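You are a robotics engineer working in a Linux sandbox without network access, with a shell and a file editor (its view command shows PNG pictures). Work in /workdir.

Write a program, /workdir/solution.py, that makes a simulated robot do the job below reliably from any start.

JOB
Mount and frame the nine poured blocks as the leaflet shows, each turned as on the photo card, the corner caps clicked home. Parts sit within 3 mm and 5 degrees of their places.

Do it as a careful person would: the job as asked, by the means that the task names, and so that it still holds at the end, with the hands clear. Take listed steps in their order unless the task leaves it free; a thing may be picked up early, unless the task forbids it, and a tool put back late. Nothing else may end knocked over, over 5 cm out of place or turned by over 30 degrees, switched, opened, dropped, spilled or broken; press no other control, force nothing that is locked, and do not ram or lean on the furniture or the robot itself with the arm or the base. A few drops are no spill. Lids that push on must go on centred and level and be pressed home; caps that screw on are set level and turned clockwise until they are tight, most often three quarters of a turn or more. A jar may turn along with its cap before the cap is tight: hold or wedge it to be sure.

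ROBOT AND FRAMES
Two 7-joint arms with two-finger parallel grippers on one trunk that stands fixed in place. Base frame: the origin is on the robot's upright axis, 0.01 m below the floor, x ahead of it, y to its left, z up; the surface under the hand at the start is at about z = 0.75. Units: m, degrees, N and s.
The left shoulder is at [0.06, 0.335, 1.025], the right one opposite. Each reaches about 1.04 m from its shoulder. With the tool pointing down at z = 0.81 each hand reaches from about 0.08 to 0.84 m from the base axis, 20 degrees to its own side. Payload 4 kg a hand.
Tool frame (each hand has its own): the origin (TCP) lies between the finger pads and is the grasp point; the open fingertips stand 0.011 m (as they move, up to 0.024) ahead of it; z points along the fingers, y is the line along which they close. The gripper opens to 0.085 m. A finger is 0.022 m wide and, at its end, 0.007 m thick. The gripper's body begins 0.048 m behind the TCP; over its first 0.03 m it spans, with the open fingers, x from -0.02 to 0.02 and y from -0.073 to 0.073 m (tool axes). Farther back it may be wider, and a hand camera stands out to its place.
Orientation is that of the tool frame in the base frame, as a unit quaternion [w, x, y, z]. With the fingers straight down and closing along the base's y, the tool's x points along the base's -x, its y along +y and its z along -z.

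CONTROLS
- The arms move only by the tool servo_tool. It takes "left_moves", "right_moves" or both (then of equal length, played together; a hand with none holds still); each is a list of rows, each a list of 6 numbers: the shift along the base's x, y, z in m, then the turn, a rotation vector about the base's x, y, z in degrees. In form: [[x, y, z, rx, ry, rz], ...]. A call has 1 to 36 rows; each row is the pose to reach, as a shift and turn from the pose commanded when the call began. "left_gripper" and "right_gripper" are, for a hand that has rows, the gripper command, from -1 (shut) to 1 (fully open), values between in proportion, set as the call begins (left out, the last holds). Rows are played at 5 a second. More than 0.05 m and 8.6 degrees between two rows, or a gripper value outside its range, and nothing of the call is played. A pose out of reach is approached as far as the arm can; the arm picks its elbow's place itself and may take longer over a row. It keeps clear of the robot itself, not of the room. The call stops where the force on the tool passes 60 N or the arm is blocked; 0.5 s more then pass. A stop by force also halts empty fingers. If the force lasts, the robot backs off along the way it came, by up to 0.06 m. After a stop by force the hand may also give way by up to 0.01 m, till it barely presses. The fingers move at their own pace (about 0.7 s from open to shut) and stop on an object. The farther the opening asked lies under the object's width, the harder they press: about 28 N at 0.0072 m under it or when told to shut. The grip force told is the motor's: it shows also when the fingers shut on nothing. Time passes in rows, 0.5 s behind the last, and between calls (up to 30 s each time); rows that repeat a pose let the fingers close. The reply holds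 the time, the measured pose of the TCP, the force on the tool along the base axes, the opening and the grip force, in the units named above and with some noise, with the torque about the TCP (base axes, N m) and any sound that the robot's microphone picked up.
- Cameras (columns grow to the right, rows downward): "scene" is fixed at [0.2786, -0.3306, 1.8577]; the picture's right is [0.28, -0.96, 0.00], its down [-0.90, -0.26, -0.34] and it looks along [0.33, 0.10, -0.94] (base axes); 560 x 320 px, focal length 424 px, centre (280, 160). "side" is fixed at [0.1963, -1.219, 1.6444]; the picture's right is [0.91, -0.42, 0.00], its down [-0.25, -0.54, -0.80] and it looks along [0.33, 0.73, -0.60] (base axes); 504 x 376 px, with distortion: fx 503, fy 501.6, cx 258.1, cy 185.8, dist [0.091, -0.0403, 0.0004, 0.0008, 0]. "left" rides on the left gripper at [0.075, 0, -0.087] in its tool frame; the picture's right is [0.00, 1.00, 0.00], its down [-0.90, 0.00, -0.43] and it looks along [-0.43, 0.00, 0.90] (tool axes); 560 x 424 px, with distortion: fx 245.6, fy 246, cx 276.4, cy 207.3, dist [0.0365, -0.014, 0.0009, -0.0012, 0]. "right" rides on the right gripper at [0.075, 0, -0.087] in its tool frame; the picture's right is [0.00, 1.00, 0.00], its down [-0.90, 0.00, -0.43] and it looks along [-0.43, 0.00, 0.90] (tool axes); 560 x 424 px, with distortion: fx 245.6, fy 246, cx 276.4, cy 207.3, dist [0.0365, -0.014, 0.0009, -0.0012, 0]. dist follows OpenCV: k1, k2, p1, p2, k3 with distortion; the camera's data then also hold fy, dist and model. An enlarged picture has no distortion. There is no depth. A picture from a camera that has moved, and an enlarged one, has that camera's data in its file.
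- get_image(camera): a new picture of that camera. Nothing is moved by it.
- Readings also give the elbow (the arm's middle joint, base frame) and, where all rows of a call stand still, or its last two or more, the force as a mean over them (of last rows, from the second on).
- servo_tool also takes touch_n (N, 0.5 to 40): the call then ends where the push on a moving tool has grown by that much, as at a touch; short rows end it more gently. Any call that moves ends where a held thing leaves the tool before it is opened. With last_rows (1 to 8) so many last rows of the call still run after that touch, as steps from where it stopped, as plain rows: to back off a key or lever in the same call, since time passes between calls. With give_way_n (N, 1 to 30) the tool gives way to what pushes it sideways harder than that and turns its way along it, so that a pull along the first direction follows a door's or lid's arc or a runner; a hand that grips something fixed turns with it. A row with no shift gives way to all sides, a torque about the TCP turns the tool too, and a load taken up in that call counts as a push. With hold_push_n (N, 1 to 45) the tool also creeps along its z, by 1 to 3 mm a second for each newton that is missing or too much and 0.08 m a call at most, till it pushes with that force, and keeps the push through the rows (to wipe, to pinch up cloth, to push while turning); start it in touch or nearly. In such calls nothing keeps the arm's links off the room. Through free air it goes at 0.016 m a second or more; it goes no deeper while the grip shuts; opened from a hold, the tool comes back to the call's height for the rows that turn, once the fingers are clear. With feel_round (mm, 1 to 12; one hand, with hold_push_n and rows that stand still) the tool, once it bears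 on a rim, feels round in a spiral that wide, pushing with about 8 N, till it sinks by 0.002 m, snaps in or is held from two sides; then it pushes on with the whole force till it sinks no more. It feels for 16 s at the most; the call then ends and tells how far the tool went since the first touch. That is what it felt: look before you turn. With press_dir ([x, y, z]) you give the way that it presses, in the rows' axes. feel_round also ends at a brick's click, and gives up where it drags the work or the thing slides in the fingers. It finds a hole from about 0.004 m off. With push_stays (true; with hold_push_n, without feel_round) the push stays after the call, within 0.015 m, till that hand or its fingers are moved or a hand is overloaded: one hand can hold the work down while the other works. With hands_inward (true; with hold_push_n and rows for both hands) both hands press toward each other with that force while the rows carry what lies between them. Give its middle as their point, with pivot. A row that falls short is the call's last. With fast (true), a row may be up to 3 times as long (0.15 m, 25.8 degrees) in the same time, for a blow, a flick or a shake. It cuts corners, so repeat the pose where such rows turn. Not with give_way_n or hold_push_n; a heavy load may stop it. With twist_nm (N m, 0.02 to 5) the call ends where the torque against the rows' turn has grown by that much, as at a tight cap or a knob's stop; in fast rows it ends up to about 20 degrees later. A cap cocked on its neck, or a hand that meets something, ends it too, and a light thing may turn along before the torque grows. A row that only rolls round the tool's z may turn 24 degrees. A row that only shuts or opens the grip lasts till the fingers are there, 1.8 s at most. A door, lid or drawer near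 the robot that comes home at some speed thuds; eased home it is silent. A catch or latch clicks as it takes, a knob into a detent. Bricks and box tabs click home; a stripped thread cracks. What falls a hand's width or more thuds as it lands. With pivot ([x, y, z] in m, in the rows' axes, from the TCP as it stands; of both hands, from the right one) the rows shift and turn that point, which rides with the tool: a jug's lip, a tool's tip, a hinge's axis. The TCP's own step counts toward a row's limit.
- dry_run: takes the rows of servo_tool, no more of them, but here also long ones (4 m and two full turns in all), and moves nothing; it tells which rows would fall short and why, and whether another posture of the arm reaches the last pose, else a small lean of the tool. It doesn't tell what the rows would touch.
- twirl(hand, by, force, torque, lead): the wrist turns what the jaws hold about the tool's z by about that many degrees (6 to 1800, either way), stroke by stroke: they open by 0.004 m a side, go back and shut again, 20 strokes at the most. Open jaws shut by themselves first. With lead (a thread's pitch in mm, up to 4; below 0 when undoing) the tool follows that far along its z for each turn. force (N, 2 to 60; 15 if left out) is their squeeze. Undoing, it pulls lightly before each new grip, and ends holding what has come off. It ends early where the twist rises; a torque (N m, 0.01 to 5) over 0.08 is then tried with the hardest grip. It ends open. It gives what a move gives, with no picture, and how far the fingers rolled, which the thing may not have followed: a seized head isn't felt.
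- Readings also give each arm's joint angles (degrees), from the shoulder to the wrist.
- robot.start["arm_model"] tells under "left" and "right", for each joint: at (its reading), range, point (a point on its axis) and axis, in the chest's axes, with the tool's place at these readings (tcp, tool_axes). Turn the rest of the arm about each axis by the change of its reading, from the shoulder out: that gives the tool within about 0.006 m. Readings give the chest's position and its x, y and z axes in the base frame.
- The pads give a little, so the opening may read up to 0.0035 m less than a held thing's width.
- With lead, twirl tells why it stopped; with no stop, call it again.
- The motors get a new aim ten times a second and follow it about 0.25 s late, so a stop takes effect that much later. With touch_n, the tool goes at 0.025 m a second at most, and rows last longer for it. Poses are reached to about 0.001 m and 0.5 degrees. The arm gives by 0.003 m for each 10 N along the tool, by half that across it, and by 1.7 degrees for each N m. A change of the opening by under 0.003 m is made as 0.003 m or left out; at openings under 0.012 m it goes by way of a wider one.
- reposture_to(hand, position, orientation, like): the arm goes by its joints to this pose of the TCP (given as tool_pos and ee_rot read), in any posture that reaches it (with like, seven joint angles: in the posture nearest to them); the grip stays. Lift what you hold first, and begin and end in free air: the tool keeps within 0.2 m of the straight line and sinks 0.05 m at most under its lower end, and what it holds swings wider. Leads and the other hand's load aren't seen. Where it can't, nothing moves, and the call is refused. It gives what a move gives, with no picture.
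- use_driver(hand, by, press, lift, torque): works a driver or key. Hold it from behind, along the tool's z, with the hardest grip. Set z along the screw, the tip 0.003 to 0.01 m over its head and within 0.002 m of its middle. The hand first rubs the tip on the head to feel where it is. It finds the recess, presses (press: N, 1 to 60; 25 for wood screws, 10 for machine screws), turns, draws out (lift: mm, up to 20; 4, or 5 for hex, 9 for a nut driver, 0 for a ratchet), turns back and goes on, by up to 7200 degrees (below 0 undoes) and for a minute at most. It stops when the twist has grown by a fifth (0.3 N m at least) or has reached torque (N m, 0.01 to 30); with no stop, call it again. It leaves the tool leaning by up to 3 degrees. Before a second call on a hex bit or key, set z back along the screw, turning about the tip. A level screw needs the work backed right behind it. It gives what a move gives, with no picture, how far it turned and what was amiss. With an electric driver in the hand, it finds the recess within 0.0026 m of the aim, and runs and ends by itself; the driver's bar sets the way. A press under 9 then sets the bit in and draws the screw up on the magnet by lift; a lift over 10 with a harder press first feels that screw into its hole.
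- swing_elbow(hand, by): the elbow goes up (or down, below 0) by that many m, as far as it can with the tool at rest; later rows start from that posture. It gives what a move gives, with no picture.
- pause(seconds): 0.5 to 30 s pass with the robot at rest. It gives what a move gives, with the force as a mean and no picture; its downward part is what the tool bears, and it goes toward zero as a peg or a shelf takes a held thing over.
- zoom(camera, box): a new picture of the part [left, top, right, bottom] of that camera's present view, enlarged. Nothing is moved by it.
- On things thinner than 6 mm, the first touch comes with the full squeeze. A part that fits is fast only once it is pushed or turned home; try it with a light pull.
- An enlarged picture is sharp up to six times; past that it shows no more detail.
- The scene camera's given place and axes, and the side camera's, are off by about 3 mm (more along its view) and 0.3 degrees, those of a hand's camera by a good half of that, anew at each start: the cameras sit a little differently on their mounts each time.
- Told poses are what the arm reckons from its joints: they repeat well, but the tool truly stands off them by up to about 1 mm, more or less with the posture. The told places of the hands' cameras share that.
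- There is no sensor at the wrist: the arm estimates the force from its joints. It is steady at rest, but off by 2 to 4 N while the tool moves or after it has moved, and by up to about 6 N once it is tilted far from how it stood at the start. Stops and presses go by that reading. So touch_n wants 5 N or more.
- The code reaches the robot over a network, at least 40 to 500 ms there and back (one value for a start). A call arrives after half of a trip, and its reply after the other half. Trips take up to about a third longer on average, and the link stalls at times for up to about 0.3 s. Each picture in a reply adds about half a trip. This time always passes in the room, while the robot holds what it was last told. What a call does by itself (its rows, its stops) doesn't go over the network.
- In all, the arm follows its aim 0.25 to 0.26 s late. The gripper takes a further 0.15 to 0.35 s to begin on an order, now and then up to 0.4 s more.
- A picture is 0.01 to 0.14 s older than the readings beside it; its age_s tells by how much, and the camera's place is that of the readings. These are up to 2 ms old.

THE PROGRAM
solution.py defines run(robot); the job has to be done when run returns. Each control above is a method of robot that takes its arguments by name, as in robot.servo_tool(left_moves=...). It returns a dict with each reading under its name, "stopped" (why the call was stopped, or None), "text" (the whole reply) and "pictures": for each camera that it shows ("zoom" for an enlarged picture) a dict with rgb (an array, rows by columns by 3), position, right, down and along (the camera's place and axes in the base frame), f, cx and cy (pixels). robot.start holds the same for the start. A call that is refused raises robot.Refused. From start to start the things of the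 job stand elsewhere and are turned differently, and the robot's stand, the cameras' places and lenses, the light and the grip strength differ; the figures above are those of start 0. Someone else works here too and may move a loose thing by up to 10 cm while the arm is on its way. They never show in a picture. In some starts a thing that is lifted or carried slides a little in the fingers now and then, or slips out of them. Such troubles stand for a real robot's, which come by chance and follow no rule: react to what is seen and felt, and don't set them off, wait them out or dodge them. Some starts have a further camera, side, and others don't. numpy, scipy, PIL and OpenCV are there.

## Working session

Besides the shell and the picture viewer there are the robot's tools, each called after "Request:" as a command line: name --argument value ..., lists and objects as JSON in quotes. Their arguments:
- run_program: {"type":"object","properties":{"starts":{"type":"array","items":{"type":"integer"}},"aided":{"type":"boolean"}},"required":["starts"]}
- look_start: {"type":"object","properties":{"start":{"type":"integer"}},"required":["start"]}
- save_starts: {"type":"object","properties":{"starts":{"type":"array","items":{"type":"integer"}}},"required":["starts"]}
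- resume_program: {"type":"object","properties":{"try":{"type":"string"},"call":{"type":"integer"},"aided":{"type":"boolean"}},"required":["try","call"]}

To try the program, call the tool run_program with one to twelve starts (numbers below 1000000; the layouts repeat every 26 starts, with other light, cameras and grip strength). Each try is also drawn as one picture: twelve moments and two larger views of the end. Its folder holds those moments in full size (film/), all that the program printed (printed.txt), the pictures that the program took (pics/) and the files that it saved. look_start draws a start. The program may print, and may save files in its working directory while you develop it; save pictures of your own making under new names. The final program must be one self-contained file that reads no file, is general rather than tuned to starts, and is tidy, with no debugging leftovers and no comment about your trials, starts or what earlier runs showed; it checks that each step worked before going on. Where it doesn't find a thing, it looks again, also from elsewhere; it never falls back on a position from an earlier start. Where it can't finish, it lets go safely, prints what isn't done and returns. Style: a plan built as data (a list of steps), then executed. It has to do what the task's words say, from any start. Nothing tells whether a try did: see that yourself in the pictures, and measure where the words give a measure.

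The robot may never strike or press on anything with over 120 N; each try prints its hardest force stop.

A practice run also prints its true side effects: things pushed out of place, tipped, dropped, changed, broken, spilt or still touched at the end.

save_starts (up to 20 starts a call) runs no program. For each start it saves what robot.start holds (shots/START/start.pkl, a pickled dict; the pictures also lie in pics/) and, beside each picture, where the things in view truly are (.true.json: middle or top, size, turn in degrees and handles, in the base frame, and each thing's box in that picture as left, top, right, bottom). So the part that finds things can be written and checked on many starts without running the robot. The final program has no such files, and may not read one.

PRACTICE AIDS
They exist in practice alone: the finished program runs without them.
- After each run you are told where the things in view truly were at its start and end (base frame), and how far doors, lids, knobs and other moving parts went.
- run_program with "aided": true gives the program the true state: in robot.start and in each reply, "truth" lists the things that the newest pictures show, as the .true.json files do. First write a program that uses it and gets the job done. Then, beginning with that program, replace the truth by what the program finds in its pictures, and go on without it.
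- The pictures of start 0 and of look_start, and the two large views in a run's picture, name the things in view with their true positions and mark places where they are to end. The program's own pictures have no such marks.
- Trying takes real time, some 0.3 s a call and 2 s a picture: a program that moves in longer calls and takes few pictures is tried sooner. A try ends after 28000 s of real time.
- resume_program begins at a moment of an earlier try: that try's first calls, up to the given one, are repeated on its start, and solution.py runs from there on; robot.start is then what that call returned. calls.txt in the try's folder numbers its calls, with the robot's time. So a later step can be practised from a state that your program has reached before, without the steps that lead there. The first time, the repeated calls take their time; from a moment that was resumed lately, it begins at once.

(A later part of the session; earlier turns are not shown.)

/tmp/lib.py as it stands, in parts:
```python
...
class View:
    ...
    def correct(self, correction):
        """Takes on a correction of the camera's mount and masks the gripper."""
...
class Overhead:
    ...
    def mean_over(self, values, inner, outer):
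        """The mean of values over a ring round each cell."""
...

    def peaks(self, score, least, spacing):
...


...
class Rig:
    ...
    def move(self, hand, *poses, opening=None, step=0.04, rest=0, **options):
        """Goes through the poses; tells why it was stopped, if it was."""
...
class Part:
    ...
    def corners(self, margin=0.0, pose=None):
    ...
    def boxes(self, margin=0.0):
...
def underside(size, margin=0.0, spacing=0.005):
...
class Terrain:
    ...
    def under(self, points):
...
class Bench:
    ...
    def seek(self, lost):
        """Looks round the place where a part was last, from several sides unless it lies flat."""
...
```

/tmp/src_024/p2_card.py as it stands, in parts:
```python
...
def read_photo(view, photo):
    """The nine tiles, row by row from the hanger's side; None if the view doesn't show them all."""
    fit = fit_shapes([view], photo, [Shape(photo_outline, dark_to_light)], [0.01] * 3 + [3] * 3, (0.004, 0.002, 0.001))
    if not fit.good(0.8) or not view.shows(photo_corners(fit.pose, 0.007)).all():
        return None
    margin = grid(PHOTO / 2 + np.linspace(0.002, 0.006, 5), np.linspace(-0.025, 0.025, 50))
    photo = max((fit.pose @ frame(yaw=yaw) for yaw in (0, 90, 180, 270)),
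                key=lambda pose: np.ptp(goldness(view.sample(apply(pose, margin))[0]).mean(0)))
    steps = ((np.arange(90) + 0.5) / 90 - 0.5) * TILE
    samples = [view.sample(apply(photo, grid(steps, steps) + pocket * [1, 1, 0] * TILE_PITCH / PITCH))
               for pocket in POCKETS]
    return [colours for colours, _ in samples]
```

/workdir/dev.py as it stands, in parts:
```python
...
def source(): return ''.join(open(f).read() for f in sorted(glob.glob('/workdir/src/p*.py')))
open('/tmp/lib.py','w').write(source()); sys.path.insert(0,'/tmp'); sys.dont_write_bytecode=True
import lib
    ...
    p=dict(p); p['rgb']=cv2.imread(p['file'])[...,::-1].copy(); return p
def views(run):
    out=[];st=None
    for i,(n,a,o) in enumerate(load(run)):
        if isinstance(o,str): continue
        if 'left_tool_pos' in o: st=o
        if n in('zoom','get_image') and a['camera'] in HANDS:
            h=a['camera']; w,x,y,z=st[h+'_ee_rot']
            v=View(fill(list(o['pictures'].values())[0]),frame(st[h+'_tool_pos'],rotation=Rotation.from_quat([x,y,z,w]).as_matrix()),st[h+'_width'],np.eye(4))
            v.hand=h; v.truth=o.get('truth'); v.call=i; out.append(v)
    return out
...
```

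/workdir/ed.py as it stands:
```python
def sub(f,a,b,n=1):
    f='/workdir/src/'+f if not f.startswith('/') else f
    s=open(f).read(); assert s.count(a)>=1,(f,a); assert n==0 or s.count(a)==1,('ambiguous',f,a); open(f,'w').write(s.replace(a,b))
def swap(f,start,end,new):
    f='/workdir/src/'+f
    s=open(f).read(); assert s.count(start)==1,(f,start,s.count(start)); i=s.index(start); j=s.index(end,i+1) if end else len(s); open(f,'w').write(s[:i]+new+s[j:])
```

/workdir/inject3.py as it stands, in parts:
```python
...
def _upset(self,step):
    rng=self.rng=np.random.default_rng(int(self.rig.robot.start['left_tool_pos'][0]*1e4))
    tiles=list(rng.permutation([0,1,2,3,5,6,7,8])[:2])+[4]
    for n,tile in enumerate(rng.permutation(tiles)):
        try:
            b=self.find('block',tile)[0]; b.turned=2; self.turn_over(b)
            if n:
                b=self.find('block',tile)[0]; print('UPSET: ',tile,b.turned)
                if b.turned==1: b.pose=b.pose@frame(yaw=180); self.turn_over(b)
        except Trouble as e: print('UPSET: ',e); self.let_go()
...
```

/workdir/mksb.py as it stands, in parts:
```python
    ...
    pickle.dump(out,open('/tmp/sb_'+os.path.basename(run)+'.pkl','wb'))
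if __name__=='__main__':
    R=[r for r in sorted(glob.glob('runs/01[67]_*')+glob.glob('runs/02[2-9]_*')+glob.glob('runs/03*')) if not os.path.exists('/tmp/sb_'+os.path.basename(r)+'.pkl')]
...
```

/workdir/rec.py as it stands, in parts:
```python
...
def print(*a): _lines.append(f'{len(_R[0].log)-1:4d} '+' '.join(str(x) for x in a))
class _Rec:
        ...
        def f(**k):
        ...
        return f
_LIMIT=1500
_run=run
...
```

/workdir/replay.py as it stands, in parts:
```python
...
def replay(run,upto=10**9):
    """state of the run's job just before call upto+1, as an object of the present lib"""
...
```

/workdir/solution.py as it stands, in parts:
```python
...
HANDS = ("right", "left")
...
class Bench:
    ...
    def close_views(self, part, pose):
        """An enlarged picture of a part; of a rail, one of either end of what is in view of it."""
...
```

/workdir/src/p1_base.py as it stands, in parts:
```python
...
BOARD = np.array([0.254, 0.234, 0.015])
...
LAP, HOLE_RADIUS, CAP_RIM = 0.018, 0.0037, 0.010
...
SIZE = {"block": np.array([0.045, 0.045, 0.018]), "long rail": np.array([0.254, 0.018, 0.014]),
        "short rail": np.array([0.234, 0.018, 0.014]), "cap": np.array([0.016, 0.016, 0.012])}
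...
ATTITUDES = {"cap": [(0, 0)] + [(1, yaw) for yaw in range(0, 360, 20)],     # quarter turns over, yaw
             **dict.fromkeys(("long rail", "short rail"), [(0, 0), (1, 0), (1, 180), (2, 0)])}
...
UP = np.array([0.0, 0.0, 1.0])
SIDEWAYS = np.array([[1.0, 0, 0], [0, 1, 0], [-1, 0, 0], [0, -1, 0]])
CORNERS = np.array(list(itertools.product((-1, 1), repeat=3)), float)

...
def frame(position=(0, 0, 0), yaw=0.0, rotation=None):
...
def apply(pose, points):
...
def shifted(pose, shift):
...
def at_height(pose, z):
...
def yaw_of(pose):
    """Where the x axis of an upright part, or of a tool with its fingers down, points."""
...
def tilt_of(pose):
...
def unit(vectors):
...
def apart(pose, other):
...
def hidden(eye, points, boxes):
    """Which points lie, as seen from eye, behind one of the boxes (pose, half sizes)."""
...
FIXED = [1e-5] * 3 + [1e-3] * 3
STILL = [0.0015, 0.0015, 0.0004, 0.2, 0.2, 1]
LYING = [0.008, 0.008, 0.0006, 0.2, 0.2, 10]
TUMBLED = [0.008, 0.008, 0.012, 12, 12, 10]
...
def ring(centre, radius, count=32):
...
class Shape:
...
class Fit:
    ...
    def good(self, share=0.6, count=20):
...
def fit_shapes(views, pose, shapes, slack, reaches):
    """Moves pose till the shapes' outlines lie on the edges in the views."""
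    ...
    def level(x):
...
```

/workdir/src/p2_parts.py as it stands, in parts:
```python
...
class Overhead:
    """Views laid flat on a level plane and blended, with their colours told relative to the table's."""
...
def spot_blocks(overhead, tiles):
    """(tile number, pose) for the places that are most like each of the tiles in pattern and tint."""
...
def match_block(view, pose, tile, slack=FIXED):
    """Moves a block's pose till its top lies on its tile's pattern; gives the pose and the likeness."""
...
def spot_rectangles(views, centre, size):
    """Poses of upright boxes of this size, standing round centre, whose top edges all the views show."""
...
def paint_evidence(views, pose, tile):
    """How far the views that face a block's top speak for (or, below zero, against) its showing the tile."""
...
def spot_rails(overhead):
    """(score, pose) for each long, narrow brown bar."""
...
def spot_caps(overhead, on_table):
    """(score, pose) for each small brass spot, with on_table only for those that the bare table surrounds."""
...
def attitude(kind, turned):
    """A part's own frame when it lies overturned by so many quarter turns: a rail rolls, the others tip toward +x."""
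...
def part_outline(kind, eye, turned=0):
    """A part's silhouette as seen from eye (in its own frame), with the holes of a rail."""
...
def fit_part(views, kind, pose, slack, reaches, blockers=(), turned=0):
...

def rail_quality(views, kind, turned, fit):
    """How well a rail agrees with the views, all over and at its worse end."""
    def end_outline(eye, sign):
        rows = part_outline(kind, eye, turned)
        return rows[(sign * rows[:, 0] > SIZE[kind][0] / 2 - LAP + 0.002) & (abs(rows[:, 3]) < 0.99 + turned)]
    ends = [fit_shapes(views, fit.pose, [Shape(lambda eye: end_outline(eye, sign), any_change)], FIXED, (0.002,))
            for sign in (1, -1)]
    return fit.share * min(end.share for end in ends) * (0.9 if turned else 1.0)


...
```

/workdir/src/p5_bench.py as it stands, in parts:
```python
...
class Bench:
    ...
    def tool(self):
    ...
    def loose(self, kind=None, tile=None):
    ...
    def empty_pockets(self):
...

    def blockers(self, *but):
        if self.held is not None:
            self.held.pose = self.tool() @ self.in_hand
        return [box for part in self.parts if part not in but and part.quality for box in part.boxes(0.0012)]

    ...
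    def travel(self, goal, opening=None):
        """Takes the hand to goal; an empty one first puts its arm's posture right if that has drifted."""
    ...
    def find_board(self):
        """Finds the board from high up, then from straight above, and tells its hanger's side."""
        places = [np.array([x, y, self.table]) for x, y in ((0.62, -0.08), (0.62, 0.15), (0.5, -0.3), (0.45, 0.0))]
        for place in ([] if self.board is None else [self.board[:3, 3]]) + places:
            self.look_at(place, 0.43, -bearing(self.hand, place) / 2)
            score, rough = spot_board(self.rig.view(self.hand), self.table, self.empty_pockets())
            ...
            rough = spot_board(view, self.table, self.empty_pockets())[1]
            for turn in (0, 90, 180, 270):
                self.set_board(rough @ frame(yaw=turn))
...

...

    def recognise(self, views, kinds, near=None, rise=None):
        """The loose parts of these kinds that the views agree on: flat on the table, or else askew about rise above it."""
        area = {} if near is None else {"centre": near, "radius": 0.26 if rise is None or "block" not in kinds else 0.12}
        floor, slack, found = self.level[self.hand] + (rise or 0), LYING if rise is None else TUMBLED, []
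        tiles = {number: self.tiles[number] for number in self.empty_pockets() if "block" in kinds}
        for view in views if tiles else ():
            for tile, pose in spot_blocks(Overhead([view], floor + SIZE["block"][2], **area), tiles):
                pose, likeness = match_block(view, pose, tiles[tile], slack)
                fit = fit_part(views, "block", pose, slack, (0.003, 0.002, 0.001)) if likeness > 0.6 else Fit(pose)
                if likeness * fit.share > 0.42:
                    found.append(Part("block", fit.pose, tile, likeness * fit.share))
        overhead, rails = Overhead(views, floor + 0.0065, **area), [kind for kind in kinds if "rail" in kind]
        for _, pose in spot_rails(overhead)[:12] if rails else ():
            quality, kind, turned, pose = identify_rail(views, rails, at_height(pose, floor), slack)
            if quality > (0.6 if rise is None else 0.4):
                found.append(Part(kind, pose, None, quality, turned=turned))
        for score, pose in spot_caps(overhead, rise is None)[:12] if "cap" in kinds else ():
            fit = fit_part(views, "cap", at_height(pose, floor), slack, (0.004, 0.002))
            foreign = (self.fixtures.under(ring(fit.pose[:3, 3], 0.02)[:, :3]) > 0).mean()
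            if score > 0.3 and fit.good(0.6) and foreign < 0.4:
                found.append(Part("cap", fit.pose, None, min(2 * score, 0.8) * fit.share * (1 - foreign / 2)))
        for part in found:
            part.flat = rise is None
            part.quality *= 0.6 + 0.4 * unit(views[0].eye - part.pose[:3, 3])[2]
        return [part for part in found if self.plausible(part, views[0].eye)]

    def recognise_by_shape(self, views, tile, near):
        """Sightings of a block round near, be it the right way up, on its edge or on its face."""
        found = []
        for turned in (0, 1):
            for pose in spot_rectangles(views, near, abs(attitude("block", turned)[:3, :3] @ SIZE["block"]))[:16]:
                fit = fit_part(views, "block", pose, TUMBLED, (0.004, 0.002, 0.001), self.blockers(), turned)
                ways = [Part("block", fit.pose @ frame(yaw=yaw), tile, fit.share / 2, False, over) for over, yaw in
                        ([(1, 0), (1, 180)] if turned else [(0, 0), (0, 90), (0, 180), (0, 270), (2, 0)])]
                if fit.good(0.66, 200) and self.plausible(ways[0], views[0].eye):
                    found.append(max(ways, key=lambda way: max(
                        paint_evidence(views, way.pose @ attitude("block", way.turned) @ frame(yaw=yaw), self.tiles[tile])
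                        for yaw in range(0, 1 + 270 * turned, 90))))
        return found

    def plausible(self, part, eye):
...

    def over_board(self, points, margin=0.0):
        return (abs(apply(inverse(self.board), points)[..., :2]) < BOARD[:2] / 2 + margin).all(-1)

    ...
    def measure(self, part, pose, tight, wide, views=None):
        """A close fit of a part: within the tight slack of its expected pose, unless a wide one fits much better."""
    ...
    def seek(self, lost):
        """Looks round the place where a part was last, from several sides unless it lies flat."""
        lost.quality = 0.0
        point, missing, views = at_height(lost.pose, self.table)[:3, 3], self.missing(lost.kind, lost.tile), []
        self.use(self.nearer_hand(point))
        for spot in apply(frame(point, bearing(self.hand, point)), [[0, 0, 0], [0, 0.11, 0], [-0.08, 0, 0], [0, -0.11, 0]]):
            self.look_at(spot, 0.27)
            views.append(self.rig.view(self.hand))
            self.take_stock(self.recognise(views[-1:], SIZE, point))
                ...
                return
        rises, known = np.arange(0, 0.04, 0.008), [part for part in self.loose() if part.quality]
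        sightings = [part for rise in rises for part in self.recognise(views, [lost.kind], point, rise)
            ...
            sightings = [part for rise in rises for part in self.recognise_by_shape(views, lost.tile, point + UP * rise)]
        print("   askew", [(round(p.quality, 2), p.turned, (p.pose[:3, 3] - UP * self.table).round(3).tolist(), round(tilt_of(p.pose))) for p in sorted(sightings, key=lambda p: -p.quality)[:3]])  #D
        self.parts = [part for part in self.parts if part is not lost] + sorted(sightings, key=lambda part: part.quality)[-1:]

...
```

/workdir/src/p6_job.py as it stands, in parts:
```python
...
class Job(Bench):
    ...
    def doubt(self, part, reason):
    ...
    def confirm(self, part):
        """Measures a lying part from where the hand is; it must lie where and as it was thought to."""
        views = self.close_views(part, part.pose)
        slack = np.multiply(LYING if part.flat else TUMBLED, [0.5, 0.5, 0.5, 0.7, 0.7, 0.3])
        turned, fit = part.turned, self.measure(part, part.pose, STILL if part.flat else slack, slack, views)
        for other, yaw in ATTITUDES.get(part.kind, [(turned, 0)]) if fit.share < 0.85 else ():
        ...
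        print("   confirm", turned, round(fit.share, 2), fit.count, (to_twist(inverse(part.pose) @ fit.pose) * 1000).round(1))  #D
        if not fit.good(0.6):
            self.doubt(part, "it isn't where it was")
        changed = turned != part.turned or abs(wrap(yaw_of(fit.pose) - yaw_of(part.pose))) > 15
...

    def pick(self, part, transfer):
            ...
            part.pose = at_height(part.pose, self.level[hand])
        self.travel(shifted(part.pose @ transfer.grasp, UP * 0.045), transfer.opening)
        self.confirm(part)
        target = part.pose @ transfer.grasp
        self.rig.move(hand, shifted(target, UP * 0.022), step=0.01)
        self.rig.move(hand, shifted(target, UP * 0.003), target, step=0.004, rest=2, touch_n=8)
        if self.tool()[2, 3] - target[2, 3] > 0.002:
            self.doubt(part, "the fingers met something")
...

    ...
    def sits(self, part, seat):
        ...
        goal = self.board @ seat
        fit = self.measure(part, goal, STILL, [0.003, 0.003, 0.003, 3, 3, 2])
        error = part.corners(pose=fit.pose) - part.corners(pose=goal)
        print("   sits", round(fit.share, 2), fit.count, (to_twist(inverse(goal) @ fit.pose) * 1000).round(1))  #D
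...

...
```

```bash
cd /workdir && python3 - <<'E'
from ed import *
swap('p2_parts.py','def rail_quality(',None,'''def rail_quality(views, kind, turned, fit, blockers):
    """How well a rail agrees with the views, all over and at its worse end."""
    def end_outline(eye, sign):
        rows = part_outline(kind, eye, turned)
        return rows[(sign * rows[:, 0] > SIZE[kind][0] / 2 - LAP + 0.002) & (abs(rows[:, 3]) < 0.99 + turned)]
    ends = [fit_shapes(views, fit.pose, [Shape(lambda eye: end_outline(eye, sign), any_change, blockers)], FIXED, (0.002,))
            for sign in (1, -1)]
    return fit.share * min(end.share for end in ends) * (0.9 if turned else 1.0) * (tilt_of(fit.pose) < 48)


def identify_rail(views, kinds, pose, slack, blockers):
    """(quality, kind, quarter turns, pose) of the rail that lies at about this pose."""
    best = (0.0, None, 0, pose)
    for roll, (turned, yaw) in itertools.product((0,) if slack is LYING else (0, 1 / 3, -1 / 3), ATTITUDES["long rail"]):
        for kind in kinds if best[0] < 0.85 else ():
            start = pose @ frame(yaw=yaw) @ attitude(kind, roll)
            fit = fit_part(views, kind, start, slack, (0.007, 0.004, 0.002), blockers, turned)
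            quality = rail_quality(views, kind, turned, fit, blockers)
            best = max(best, (quality, kind, turned, fit.pose), key=lambda option: option[0])
    return best


''')
swap('p5_bench.py','    def recognise(self','    def over_board(','''    def recognise(self, views, kinds, near=None, rise=None):
        """The loose parts of these kinds that the views agree on: flat on the table, or else askew about rise above it."""
        area = {} if near is None else {"centre": near, "radius": 0.26 if rise is None or "block" not in kinds else 0.12}
        floor, slack, found = self.level[self.hand] + (rise or 0), LYING if rise is None else TUMBLED, []
        tiles = {number: self.tiles[number] for number in self.empty_pockets() if "block" in kinds}
        for view in views if tiles else ():
            for tile, pose in spot_blocks(Overhead([view], floor + SIZE["block"][2], **area), tiles):
                pose, likeness = match_block(view, pose, tiles[tile], slack)
                fit = fit_part(views, "block", pose, slack, (0.003, 0.002, 0.001)) if likeness > 0.6 else Fit(pose)
                if likeness * fit.share > 0.42:
                    found.append(Part("block", fit.pose, tile, likeness * fit.share))
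        overhead, rails = Overhead(views, floor + 0.0065, **area), [kind for kind in kinds if "rail" in kind]
        for _, pose in spot_rails(overhead)[:12] if rails else ():
            quality, kind, turned, pose = identify_rail(views, rails, at_height(pose, floor), slack, self.in_place("block"))
            if quality > (0.6 if rise is None else 0.4):
                found.append(Part(kind, pose, None, quality, turned=turned))
        for score, pose in spot_caps(overhead, rise is None)[:12] if "cap" in kinds else ():
            fit = fit_part(views, "cap", frame([*pose[:2, 3], floor], yaw_of(self.board)), LYING, (0.004, 0.002))
            foreign = (self.fixtures.under(ring(fit.pose[:3, 3], 0.02)[:, :3]) > 0).mean()
            if score > 0.3 and fit.good(0.6) and foreign < 0.4:
                found.append(Part("cap", fit.pose, None, min(2 * score, 0.8) * fit.share * (1 - foreign / 2)))
        for part in found:
            part.flat = rise is None
            part.quality *= 0.6 + 0.4 * unit(views[0].eye - part.pose[:3, 3])[2]
        return [part for part in found if self.plausible(part, views[0].eye)]

    def recognise_by_shape(self, views, tile, near):
        """Sightings of blocks round near; one that stands on its edge or lies on its face is taken for this tile's."""
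        def evidence(block):
            pose = block.pose @ attitude("block", block.turned)
            return max(paint_evidence(views, pose @ frame(yaw=yaw), self.tiles[block.tile])
                       for yaw in (QUARTERS if block.turned else [0]))

        found = []
        for turned, ways in ((1, [(tile, 1, 0), (tile, 1, 180)]),
                             (2, [(tile, 2, 0), *itertools.product(self.empty_pockets(), [0], QUARTERS)])):
            for pose in spot_rectangles(views, near, abs(attitude("block", turned)[:3, :3] @ SIZE["block"]))[:16]:
                fit = fit_part(views, "block", pose, TUMBLED, (0.004, 0.002, 0.001), self.blockers(), turned)
                quality = fit.share / 2 - apart(fit.pose, frame(near))
                blocks = [Part("block", fit.pose @ frame(yaw=yaw), which, quality, False, over) for which, over, yaw in ways]
                if fit.good(0.66, 200) and self.plausible(blocks[0], views[0].eye):
                    found.append(max(blocks, key=evidence))
        return found

    def plausible(self, part, eye):
        """Whether a sighting is neither a mounted part, nor a picture on the card, nor known to be false."""
        covers = self.in_place(part.kind.split()[-1], 0.003) + [(self.photo, np.array([0.17, 0.14, 0.002]))]
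        doubts = sum((kind, flat) == (part.kind, part.flat) and apart(pose, part.pose) < 0.015
                     for kind, flat, pose in self.phantoms)
        base = part.corners(-0.002) if part.kind == "block" else apply(part.pose, underside(SIZE[part.kind], -0.002))
        in_board = (self.over_board(base) & (base[:, 2] < self.table + 0.009)).any()
        return not (doubts > 1 or in_board or hidden(eye, part.corners().mean(0, keepdims=True), covers)[0])

''')
sub('p5_bench.py','''    def blockers(self, *but):''','''    def in_place(self, sort, margin=0.0012):
        """The boxes of the mounted blocks, rails or caps."""
        return [box for part in self.parts if part.seat is not None and sort in part.kind for box in part.boxes(margin)]

    def blockers(self, *but):''')
swap('p5_bench.py','        rises, known = np.arange','        print("   askew"','''        rises = [0, BOARD[2], 2 * BOARD[2]] if lost.kind == "cap" else np.arange(0, 0.04, 0.008)
        sightings = best([part for rise in rises for part in self.recognise(views, [lost.kind], point, rise)])
        if lost.kind == "block" and not sightings:
            sightings = best([part for rise in rises for part in self.recognise_by_shape(views, lost.tile, point + UP * rise)])
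''')
sub('p5_bench.py','''if part is not lost] + sorted(sightings, key=lambda part: part.quality)[-1:]''','''if part is not lost] + sightings''')
sub('p5_bench.py','''from several sides unless it lies flat."""
        lost.quality = 0.0''','''from several sides unless it lies flat."""
        def best(parts):
            new = [part for part in parts if part.tile == lost.tile
                   and all(apart(part.pose, other.pose) > 0.01 for other in self.loose() if other.quality)]
            return sorted(new, key=lambda part: part.quality)[-1:]

        lost.quality = 0.0''')
sub('p1_base.py','''CORNERS = np.array(''','''QUARTERS = (0, 90, 180, 270)
CORNERS = np.array(''')
sub('p5_bench.py','for turn in (0, 90, 180, 270):','for turn in QUARTERS:')
sub('p2_card.py','for yaw in (0, 90, 180, 270))','for yaw in QUARTERS)')
sub('p6_job.py','''        slack = np.multiply(LYING if part.flat else TUMBLED, [0.5, 0.5, 0.5, 0.7, 0.7, 0.3])
        turned, fit = part.turned, self.measure(part, part.pose, STILL if part.flat else slack, slack, views)''',
'''        level = part.flat or part.kind == "cap"
        slack = np.multiply(LYING if level else TUMBLED, [0.5, 0.5, 0.5, 0.7, 0.7, 0.3])
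        turned, fit = part.turned, self.measure(part, part.pose, STILL if level else slack, slack, views)''')
sub('p6_job.py','''        self.travel(shifted(part.pose @ transfer.grasp, UP * 0.045), transfer.opening)
        self.confirm(part)
        target = part.pose @ transfer.grasp
        self.rig.move(hand, shifted(target, UP * 0.022), step=0.01)
        self.rig.move(hand, shifted(target, UP * 0.003), target, step=0.004, rest=2, touch_n=8)
        if self.tool()[2, 3] - target[2, 3] > 0.002:''','''        self.travel(part.pose @ shifted(transfer.grasp, UP * 0.045), transfer.opening)
        self.confirm(part)
        target, up = part.pose @ transfer.grasp, part.pose[:3, 2]
        self.rig.move(hand, shifted(target, up * 0.022), step=0.01)
        self.rig.move(hand, shifted(target, up * 0.003), target, step=0.004, rest=2, touch_n=8)
        if (self.tool() - target)[:3, 3] @ up > 0.002:''')
E
grep -n "spot_caps" -A9 src/p2_parts.py | head -12
(python3 -c "
from replay import *
j=replay('runs/025_start163',536)" &  python3 -c "
from replay import *
j=replay('runs/025_start164',623)"; wait); ls /tmp/rp_025*; ./lg.sh 025_start163 520 537
```

```text
177:def spot_caps(overhead, on_table):
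178-    """(score, pose) for each small brass spot, with on_table only for those that the bare table surrounds."""
179-    gold = np.clip(overhead.gold, 0, 0.5) * overhead.seen * (overhead.red < 0.7 * overhead.gold)
180-    score = overhead.mean_over(gold, 0, 0.008) - 1.5 * overhead.mean_over(gold, 0.013, 0.018)
181-    if on_table:
182-        score *= overhead.mean_over(overhead.bare() & (overhead.light > -0.3), 0.013, 0.02) > 0.55
183-    return [(score[cell], frame(overhead.points[cell] - UP * SIZE["cap"][2] / 2))
184-            for cell in overhead.peaks(score, 0.22, 0.012)]
185-
186-
/tmp/rp_025_start163_536.pkl
 520    askew [(0.89, 0, [0.652, -0.109, 0.027], 44), (0.89, 0, [0.652, -0.109, 0.027], 44)]
 520   route inf right [  0.683  -0.085   0.779  -7.15  -14.035 -45.7  ] 0.0 seat
 520    aside 2.2077006290318333 2.8374291115311907 0.023 [0.08530435 0.         0.02644466]
 524    confirm 0 0.95 94 [ 0.6  1.1 -0.4 -5.9 -0.5  0.8]
 527 right rail: the fingers didn't close on it
 529 right rail 1453.1
 537    askew []Traceback (most recent call last):
  File "<string>", line 2, in <module>
    from replay import *
  File "/workdir/replay.py", line 1, in <module>
    from dev import *
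  File "/workdir/dev.py", line 43, in <module>
    def overlay(v,pose,outline,contrast=any_change,blockers=(),sc=2,reach=.001):
                                        ^^^^^^^^^^
NameError: name 'any_change' is not defined
```

```bash
cd /workdir && python3 - <<'E'
from ed import *
sub('/workdir/dev.py',"open('/tmp/lib.py','w').write(source());","open(f'/tmp/lib{os.getpid()}','w').write(source()); os.replace(f'/tmp/lib{os.getpid()}','/tmp/lib.py');")
E
cat > reseek.py <<'E'
from replay import *
import time
def reseek(run,first,kind,tile=None,at=None):
    j=replay('runs/'+run,first-1)
    V=[v for v in views('runs/'+run) if v.call>=first][:4]
    for v in V: v.correct(j.rig.correction[v.hand])
    it=iter(V); j.look_at=lambda *a,**k:None; j.use=lambda h:None; j.rig.view=lambda h:next(it)
    lost=[p for p in j.loose(kind,tile) if not p.quality][0]
    t=time.time(); j.seek(lost); print(run,first,round(time.time()-t),'s',[(p.tile,round(p.quality,2),p.flat,p.turned,p.pose[:3,3]-UP*j.table) for p in j.loose(kind,tile)])
    return j,V
if __name__=='__main__':
    a=sys.argv; reseek(a[1],int(a[2]),a[3],int(a[4]) if len(a)>4 else None)
E
grep -E "^(53[01]|6(17|18)) " runs/025_start163/calls.txt runs/025_start164/calls.txt; grep -E "^(22[89]|230|52[34]) " runs/025_start161/calls.txt
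(python3 reseek.py 025_start163 531 'long rail' & python3 reseek.py 025_start164 618 cap; wait;  python3 reseek.py 025_start161 230 block 2 &  python3 reseek.py 025_start161 524 'long rail'; wait)
```

```text
runs/025_start163/calls.txt:530 1458.8 s servo_tool
runs/025_start163/calls.txt:531 1459.0 s get_image
runs/025_start163/calls.txt:617 1741.1 s servo_tool
runs/025_start163/calls.txt:618 1741.3 s get_image
runs/025_start164/calls.txt:530 1407.1 s zoom
runs/025_start164/calls.txt:531 1407.3 s zoom
runs/025_start164/calls.txt:617 1556.9 s servo_tool
runs/025_start164/calls.txt:618 1557.1 s get_image
228 654.3 s reposture_to
229 658.1 s servo_tool
230 658.2 s get_image
523 1332.0 s servo_tool
524 1332.1 s get_image
   askew [(0.59, 1, [0.652, -0.102, 0.015], 0)]
025_start163 531 24 s [(None, 0.59, False, 1, array([ 0.6519, -0.1024,  0.0153]))]
   askew []
025_start164 618 8 s [(None, 0.78, True, 0, array([ 0.4544,  0.2549, -0.0003])), (None, 0.78, True, 0, array([ 0.5578,  0.263 , -0.0003])), (None, 0.69, True, 0, array([0.4267, 0.2064, 0.    ]))]
   askew [(0.42, 1, [0.551, -0.276, -0.0], 1)]
025_start161 230 14 s [(2, 0.42, False, 1, array([ 0.5505, -0.2764, -0.0003]))]
Still running in the background as job /tmp/bash_jobs.1000/ce47d1bf6ab1 (pid 7766).
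```

```bash
cd /workdir && cat > t22.py <<'E'
from reseek import *
j=replay('runs/025_start164',617)
V=[v for v in views('runs/025_start164') if v.call>=618][:4]
for v in V: v.correct(j.rig.correction[v.hand])
c=np.array([.555,-.155,0])
for rise in (0,.015,.03):
  oh=Overhead(V,j.table+rise+.0065,c,.26)
  gold = np.clip(oh.gold, 0, 0.5) * oh.seen * (oh.red < 0.7 * oh.gold)
  for w in (1.5,.7):
    score = oh.mean_over(gold, 0, 0.008) - w * oh.mean_over(gold, 0.013, 0.018)
    for cell in oh.peaks(score,.2,.012):
        p=frame([*oh.points[cell][:2],j.table+rise]); f=fit_part(V,'cap',p,LYING,(.004,.002)); g=fit_part(V,'cap',p,LYING,(.004,.002),j.in_place(''))
        print(rise,w,round(score[cell],2),p[:2,3],round(f.share,2),round(g.share,2),g.count)
E
python3 t22.py; cat /tmp/bash_jobs.1000/ce47d1bf6ab1/stdout | tail -2
```

```text
Still running in the background as job /tmp/bash_jobs.1000/b17c88a250fc (pid 7804).
```

```bash
sleep 60; cat /tmp/bash_jobs.1000/ce47d1bf6ab1/stdout | tail -2; cat /tmp/bash_jobs.1000/b17c88a250fc/stdout; top -bn1 | head -12; free -m
```

```text
   askew [(0.42, 1, [0.551, -0.276, -0.0], 1)]
025_start161 230 14 s [(2, 0.42, False, 1, array([ 0.5505, -0.2764, -0.0003]))]
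0 1.5 0.26 [ 0.597 -0.117] 0.3 0.12 2
0 1.5 0.25 [ 0.669 -0.151] 0.21 0.0 0
0 1.5 0.24 [ 0.557 -0.157] 0.42 0.45 78
0 1.5 0.21 [ 0.661 -0.183] 0.27 0.2 4
0 0.7 0.38 [ 0.669 -0.151] 0.21 0.0 0
0 0.7 0.35 [ 0.557 -0.157] 0.42 0.45 78
0 0.7 0.35 [ 0.643 -0.179] 0.45 0.36 5
0 0.7 0.34 [ 0.577 -0.183] 0.39 0.07 3
0 0.7 0.33 [ 0.645 -0.147] 0.42 0.0 0
0 0.7 0.33 [ 0.615 -0.147] 0.33 0.0 0
0 0.7 0.32 [ 0.615 -0.177] 0.23 0.17 4
0 0.7 0.31 [ 0.661 -0.181] 0.21 0.16 3
0 0.7 0.31 [ 0.577 -0.143] 0.19 0.17 12
0 0.7 0.27 [ 0.597 -0.117] 0.3 0.12 2
0.015 1.5 0.34 [ 0.653 -0.175] 0.32 0.0 0
0.015 1.5 0.33 [ 0.661 -0.147] 0.24 0.0 0
0.015 1.5 0.3 [ 0.591 -0.117] 0.39 0.55 6
0.015 1.5 0.27 [ 0.555 -0.153] 0.89 0.88 177
0.015 0.7 0.42 [ 0.661 -0.147] 0.24 0.0 0
0.015 0.7 0.42 [ 0.653 -0.175] 0.32 0.0 0
0.015 0.7 0.38 [ 0.555 -0.155] 0.87 0.89 180
0.015 0.7 0.35 [ 0.609 -0.173] 0.32 1.0 7
0.015 0.7 0.34 [ 0.573 -0.175] 0.65 0.0 0
0.015 0.7 0.34 [ 0.607 -0.143] 0.51 0.71 20
0.015 0.7 0.32 [ 0.591 -0.117] 0.39 0.55 6
0.015 0.7 0.31 [ 0.577 -0.141] 0.3 0.73 19
0.03 1.5 0.36 [ 0.655 -0.143] 0.3 0.45 47
0.03 1.5 0.33 [ 0.649 -0.169] 0.28 0.36 36
0.03 1.5 0.25 [ 0.585 -0.113] 0.48 0.41 53
0.03 1.5 0.24 [ 0.627 -0.161] 0.35 0.32 54
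0.03 0.7 0.44 [ 0.655 -0.143] 0.3 0.45 47
0.03 0.7 0.4 [ 0.649 -0.169] 0.28 0.36 36
0.03 0.7 0.34 [ 0.599 -0.139] 0.41 0.34 58
0.03 0.7 0.33 [ 0.601 -0.167] 0.37 0.41 45
0.03 0.7 0.33 [ 0.555 -0.151] 0.4 0.4 90
0.03 0.7 0.33 [ 0.569 -0.171] 0.35 0.36 65
0.03 0.7 0.27 [ 0.585 -0.115] 0.49 0.36 50
   askew [(0.42, 1, [0.551, -0.276, -0.0], 1)]
025_start161 230 14 s [(2, 0.42, False, 1, array([ 0.5505, -0.2764, -0.0003]))]
top - 08:16:58 up  9:39,  0 users,  load average: 1.62, 3.28, 2.66
Tasks: 80 total, 1 running, 79 sleep, 0 d-sleep, 0 stopped, 0 zombie
%Cpu(s):  0.0 us,  0.0 sy,  0.0 ni, 97.6 id,  0.0 wa,  0.0 hi,  0.0 si,  2.4 st 
MiB Mem :   3984.7 total,   3517.4 free,    371.8 used,    332.3 buff/cache     
MiB Swap:      0.0 total,      0.0 free,      0.0 used.   3612.9 avail Mem 

  PID USER      PR  NI    VIRT    RES    SHR S  %CPU  %MEM     TIME+ COMMAND
    1 root      10 -10   66124  13944  10048 S   0.0   0.3   2:08.30 process_a+
    2 root      20   0       0      0      0 S   0.0   0.0   0:00.00 kthreadd
    3 root      20   0       0      0      0 S   0.0   0.0   0:00.00 pool_work+
    4 root       0 -20       0      0      0 I   0.0   0.0   0:00.00 kworker/R+
    5 root       0 -20       0      0      0 I   0.0   0.0   0:00.00 kworker/R+
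               total        used        free      shared  buff/cache   available
Mem:            3984         371        3517          13         332        3612
Swap:              0           0           0
```

```bash
cd /workdir; cat /tmp/bash_jobs.1000/ce47d1bf6ab1/stderr | tail -5; python3 - <<'E'
from ed import *
sub('p2_parts.py','''- 1.5 * overhead.mean_over(gold, 0.013, 0.018)''','''- (1.5 if on_table else 0.8) * overhead.mean_over(gold, 0.013, 0.018)''')
sub('p5_bench.py','''        for score, pose in spot_caps(overhead, rise is None)[:12] if "cap" in kinds else ():
            fit = fit_part(views, "cap", frame([*pose[:2, 3], floor], yaw_of(self.board)), LYING, (0.004, 0.002))''',
'''        for score, pose in spot_caps(overhead, rise is None)[:12 * len(views)] if "cap" in kinds else ():
            fit = fit_part(views, "cap", frame([*pose[:2, 3], floor], yaw_of(self.board)), LYING, (0.004, 0.002), blocks)''')
sub('p5_bench.py','''if score > 0.3 and fit.good(0.6) and''','''if score > 0.3 and fit.good(0.6, 10 + 10 * len(views)) and''')
sub('p5_bench.py','''slack, self.in_place("block"))''','''slack, blocks)''')
sub('p5_bench.py','''        for _, pose in spot_rails(overhead)[:12]''','''        blocks = self.in_place("block")
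        for _, pose in spot_rails(overhead)[:12]''')
E
```

```text
bash: line 370:  7783 Killed                     python3 reseek.py 025_start161 524 'long rail'
```

```bash
cd /workdir; python3 - <<'E'
from ed import *
sub('p6_job.py','''        if not fit.good(0.6):
            self.doubt(''','''        if part.kind == "block": print("   like", part.tile, [round(match_block(views[0], fit.pose @ frame(yaw=q), self.tiles[part.tile])[1], 2) for q in QUARTERS])  #D
        if not fit.good(0.6):
            self.doubt(''')
sub('p6_job.py','''        fit = self.measure(part, goal, STILL, [0.003, 0.003, 0.003, 3, 3, 2])
''','''        views = self.close_views(part, goal)
        fit = self.measure(part, goal, STILL, [0.003, 0.003, 0.003, 3, 3, 2], views)
        if part.kind == "block": print("   like", part.tile, [round(match_block(views[0], fit.pose @ frame(yaw=q), self.tiles[part.tile])[1], 2) for q in QUARTERS], "s")  #D
''')
sub('/workdir/inject3.py','for n,tile in enumerate(rng.permutation(tiles)):','for n,tile in [(1,rng.permutation(tiles)[0])]:')
sub('/workdir/rec.py','_LIMIT=1500','_LIMIT=900')
sub('/workdir/dev.py','def views(run):','def views(run,lo=0,hi=10**9):')
sub('/workdir/dev.py',"if n in('zoom','get_image') and a['camera'] in HANDS:","if lo<=i<=hi and n in('zoom','get_image') and a['camera'] in HANDS:")
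sub('/workdir/reseek.py',"V=[v for v in views('runs/'+run) if v.call>=first][:4]","V=views('runs/'+run,first,first+20)[:4]")
E
./build.sh; cat inject3.py >> solution.py
```

```text
(no output)
```

Request:
run_program --starts '[160,161,163,164]' --aided true

```text
start 160: the program ran to its end; ended at 1132 s after 469 calls; force stops 0; side effects: none; picture: runs/026_start160/film.png
truly, at the start (base frame, m): backing board middle [0.638, -0.033, 0.759], turned -86.0 degrees; purple poured block middle [0.607, -0.49, 0.75], turned 178.0 degrees; pink poured block middle [0.727, -0.39, 0.75], turned -4.0 degrees; red poured block middle [0.433, -0.235, 0.75], turned 69.0 degrees; blue poured block middle [0.703, -0.2, 0.75], turned -119.0 degrees; white poured block middle [0.565, -0.356, 0.75], turned 85.0 degrees; orange poured block middle [0.599, -0.224, 0.75], turned -98.0 degrees; teal poured block middle [0.685, -0.298, 0.75], turned 57.0 degrees; green poured block middle [0.654, -0.415, 0.75], turned 100.0 degrees; yellow poured block middle [0.526, -0.226, 0.75], turned -82.0 degrees; long frame rail middle [0.409, -0.031, 0.748], turned -90.0 degrees; short frame rail middle [0.613, 0.2, 0.748], turned -10.0 degrees; long frame rail middle [0.76, 0.447, 0.748], turned -89.0 degrees; short frame rail middle [0.595, 0.287, 0.748], turned 16.0 degrees; corner cap middle [0.507, 0.367, 0.747], turned 83.0 degrees; corner cap middle [0.542, 0.132, 0.747], turned 18.0 degrees
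truly, at the end (base frame, m): backing board middle [0.587, -0.005, 0.759], turned -86.0 degrees; purple poured block middle [0.634, 0.061, 0.761], turned -86.0 degrees; pink poured block middle [0.637, -0.001, 0.761], turned -86.0 degrees; red poured block middle [0.643, -0.063, 0.761], turned -86.0 degrees; blue poured block middle [0.571, 0.055, 0.761], turned -86.0 degrees; white poured block middle [0.576, -0.005, 0.761], turned -86.0 degrees; orange poured block middle [0.581, -0.068, 0.761], turned -86.0 degrees; teal poured block middle [0.51, 0.051, 0.761], turned -86.0 degrees; green poured block middle [0.515, -0.01, 0.761], turned -86.0 degrees; yellow poured block middle [0.519, -0.072, 0.761], turned -86.0 degrees; long frame rail middle [0.569, 0.102, 0.763], turned -176.0 degrees; short frame rail middle [0.613, 0.2, 0.748], turned -10.0 degrees; long frame rail middle [0.76, 0.449, 0.748], turned -89.0 degrees; short frame rail middle [0.595, 0.287, 0.748], turned 16.0 degrees; corner cap middle [0.507, 0.367, 0.747], turned 83.0 degrees; corner cap middle [0.542, 0.132, 0.747], turned 18.0 degrees
  62 calibrate the right camera: the board isn't where it was
 121 UPSET:  4 1
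 167 top middle block: it slipped out of the fingers
 326 bottom middle block: it slipped out of the fingers
 372 left rail: it slipped out of the fingers
 467 gap: it slipped out of the fingers
 469 Not done: gap; right rail; top rail; bottom rail; gap2; top left cap; top right cap; bottom left cap; bottom right cap

start 161: the program ran to its end; ended at 1116 s after 488 calls; force stops 0; side effects: none; picture: runs/026_start161/film.png
truly, at the start (base frame, m): backing board middle [0.558, 0.013, 0.757], turned 87.0 degrees; purple poured block middle [0.602, -0.177, 0.748], turned -129.0 degrees; pink poured block middle [0.618, -0.274, 0.748], turned -116.0 degrees; red poured block middle [0.759, -0.107, 0.748], turned 76.0 degrees; blue poured block middle [0.73, -0.285, 0.748], turned 31.0 degrees; white poured block middle [0.443, -0.29, 0.748], turned -117.0 degrees; orange poured block middle [0.471, -0.377, 0.748], turned -72.0 degrees; teal poured block middle [0.618, -0.408, 0.748], turned 6.0 degrees; green poured block middle [0.701, -0.199, 0.748], turned 74.0 degrees; yellow poured block middle [0.518, -0.198, 0.748], turned -63.0 degrees; long frame rail middle [0.6, 0.154, 0.746], turned -4.0 degrees; short frame rail middle [0.681, 0.201, 0.746], turned -3.0 degrees; long frame rail middle [0.788, 0.447, 0.746], turned 12.0 degrees; short frame rail middle [0.423, 0.358, 0.746], turned -80.0 degrees; corner cap middle [0.653, 0.251, 0.745], turned 152.0 degrees; corner cap middle [0.944, 0.357, 0.745], turned -127.0 degrees
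truly, at the end (base frame, m): backing board middle [0.559, 0.013, 0.757], turned 87.0 degrees; purple poured block middle [0.505, -0.047, 0.759], turned 87.0 degrees; pink poured block middle [0.509, 0.016, 0.759], turned 87.0 degrees; red poured block middle [0.512, 0.078, 0.759], turned 87.0 degrees; blue poured block middle [0.566, -0.05, 0.759], turned 87.0 degrees; white poured block middle [0.571, 0.013, 0.759], turned 86.0 degrees; orange poured block middle [0.573, 0.074, 0.759], turned 87.0 degrees; teal poured block middle [0.629, -0.054, 0.759], turned 87.0 degrees; green poured block middle [0.633, 0.009, 0.759], turned 86.0 degrees; yellow poured block middle [0.636, 0.071, 0.759], turned 87.0 degrees; long frame rail middle [0.565, -0.096, 0.761], turned -3.0 degrees; short frame rail middle [0.453, 0.019, 0.761], turned -93.0 degrees; long frame rail middle [0.576, 0.12, 0.761], turned -3.0 degrees; short frame rail middle [0.689, 0.005, 0.761], turned 87.0 degrees; corner cap middle [0.653, 0.251, 0.745], turned 152.0 degrees; corner cap middle [0.944, 0.357, 0.745], turned -127.0 degrees
  98 UPSET:  8 1
 349 UPSET: dropped long rail
 487 gap2: it isn't where it was
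 488 Not done: gap2; top left cap; top right cap; bottom left cap; bottom right cap

start 163: the program ran to its end; ended at 608 s after 175 calls; force stops 0; side effects: none; picture: runs/026_start163/film.png
truly, at the start (base frame, m): backing board middle [0.65, -0.134, 0.75], turned -83.0 degrees; purple poured block middle [0.648, -0.438, 0.741], turned 13.0 degrees; pink poured block middle [0.761, -0.421, 0.741], turned -117.0 degrees; red poured block middle [0.695, -0.539, 0.741], turned 83.0 degrees; blue poured block middle [0.781, -0.341, 0.741], turned 176.0 degrees; white poured block middle [0.536, -0.579, 0.741], turned -19.0 degrees; orange poured block middle [0.434, -0.422, 0.741], turned -28.0 degrees; teal poured block middle [0.578, -0.417, 0.741], turned -100.0 degrees; green poured block middle [0.792, -0.498, 0.741], turned 109.0 degrees; yellow poured block middle [0.654, -0.354, 0.741], turned -138.0 degrees; long frame rail middle [0.629, 0.046, 0.739], turned 2.0 degrees; short frame rail middle [0.597, 0.156, 0.739], turned -177.0 degrees; long frame rail middle [0.593, 0.1, 0.739], turned 7.0 degrees; short frame rail middle [0.475, 0.199, 0.739], turned -4.0 degrees; corner cap middle [0.693, 0.353, 0.738], turned -69.0 degrees; corner cap middle [0.753, 0.215, 0.738], turned 151.0 degrees
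truly, at the end (base frame, m): backing board middle [0.65, -0.134, 0.75], turned -83.0 degrees; purple poured block middle [0.376, 0.048, 0.741], turned -135.0 degrees; pink poured block middle [0.761, -0.421, 0.741], turned -117.0 degrees; red poured block middle [0.695, -0.539, 0.741], turned 83.0 degrees; blue poured block middle [0.781, -0.341, 0.741], turned 176.0 degrees; white poured block middle [0.536, -0.579, 0.741], turned -19.0 degrees; orange poured block middle [0.434, -0.422, 0.741], turned -28.0 degrees; teal poured block middle [0.578, -0.417, 0.741], turned -100.0 degrees; green poured block middle [0.792, -0.498, 0.741], turned 109.0 degrees; yellow poured block middle [0.654, -0.354, 0.741], turned -138.0 degrees; long frame rail middle [0.629, 0.046, 0.739], turned 2.0 degrees; short frame rail middle [0.597, 0.156, 0.739], turned -177.0 degrees; long frame rail middle [0.593, 0.1, 0.739], turned 7.0 degrees; short frame rail middle [0.475, 0.199, 0.739], turned -4.0 degrees; corner cap middle [0.693, 0.353, 0.738], turned -69.0 degrees; corner cap middle [0.753, 0.215, 0.738], turned 151.0 degrees
 102 UPSET:  0 1
 175 GAVE UP: here

start 164: the program ran to its end; ended at 1629 s after 668 calls; force stops 0; side effects: none; picture: runs/026_start164/film.png
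truly, at the start (base frame, m): backing board middle [0.663, -0.098, 0.759], turned -91.0 degrees; purple poured block middle [0.575, -0.383, 0.75], turned 1.0 degrees; pink poured block middle [0.537, -0.307, 0.75], turned -3.0 degrees; red poured block middle [0.372, -0.308, 0.75], turned -15.0 degrees; blue poured block middle [0.732, -0.323, 0.75], turned -39.0 degrees; white poured block middle [0.616, -0.303, 0.75], turned -138.0 degrees; orange poured block middle [0.469, -0.344, 0.75], turned 167.0 degrees; teal poured block middle [0.715, -0.475, 0.75], turned -121.0 degrees; green poured block middle [0.432, -0.472, 0.75], turned 61.0 degrees; yellow poured block middle [0.402, -0.088, 0.75], turned -178.0 degrees; long frame rail middle [0.592, 0.089, 0.748], turned -7.0 degrees; short frame rail middle [0.659, 0.125, 0.748], turned -4.0 degrees; long frame rail middle [0.786, 0.373, 0.748], turned 43.0 degrees; short frame rail middle [0.782, 0.212, 0.748], turned -167.0 degrees; corner cap middle [0.597, 0.179, 0.747], turned -160.0 degrees; corner cap middle [0.454, 0.254, 0.747], turned -99.0 degrees
truly, at the end (base frame, m): backing board middle [0.664, -0.098, 0.759], turned -91.0 degrees; purple poured block middle [0.715, -0.036, 0.761], turned -91.0 degrees; pink poured block middle [0.714, -0.099, 0.761], turned -91.0 degrees; red poured block middle [0.714, -0.16, 0.761], turned -90.0 degrees; blue poured block middle [0.652, -0.035, 0.761], turned -91.0 degrees; white poured block middle [0.653, -0.098, 0.761], turned -91.0 degrees; orange poured block middle [0.652, -0.159, 0.761], turned -91.0 degrees; teal poured block middle [0.591, -0.035, 0.761], turned -91.0 degrees; green poured block middle [0.59, -0.098, 0.761], turned -90.0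 degrees; yellow poured block middle [0.59, -0.159, 0.761], turned -91.0 degrees; long frame rail middle [0.653, 0.01, 0.763], turned -1.0 degrees; short frame rail middle [0.771, -0.099, 0.763], turned 89.0 degrees; long frame rail middle [0.651, -0.206, 0.763], turned 0.0 degrees; short frame rail middle [0.534, -0.097, 0.763], turned 89.0 degrees; corner cap middle [0.56, -0.153, 0.762], turned 161.0 degrees; corner cap middle [0.535, 0.011, 0.776], turned -131.0 degrees
 100 UPSET:  0 1
 347 UPSET: dropped long rail
 476 UPSET: dropped cap
 585 bottom right cap: the fingers didn't close on it
 608 bottom right cap: the fingers didn't close on it
 668 GAVE UP: here
```

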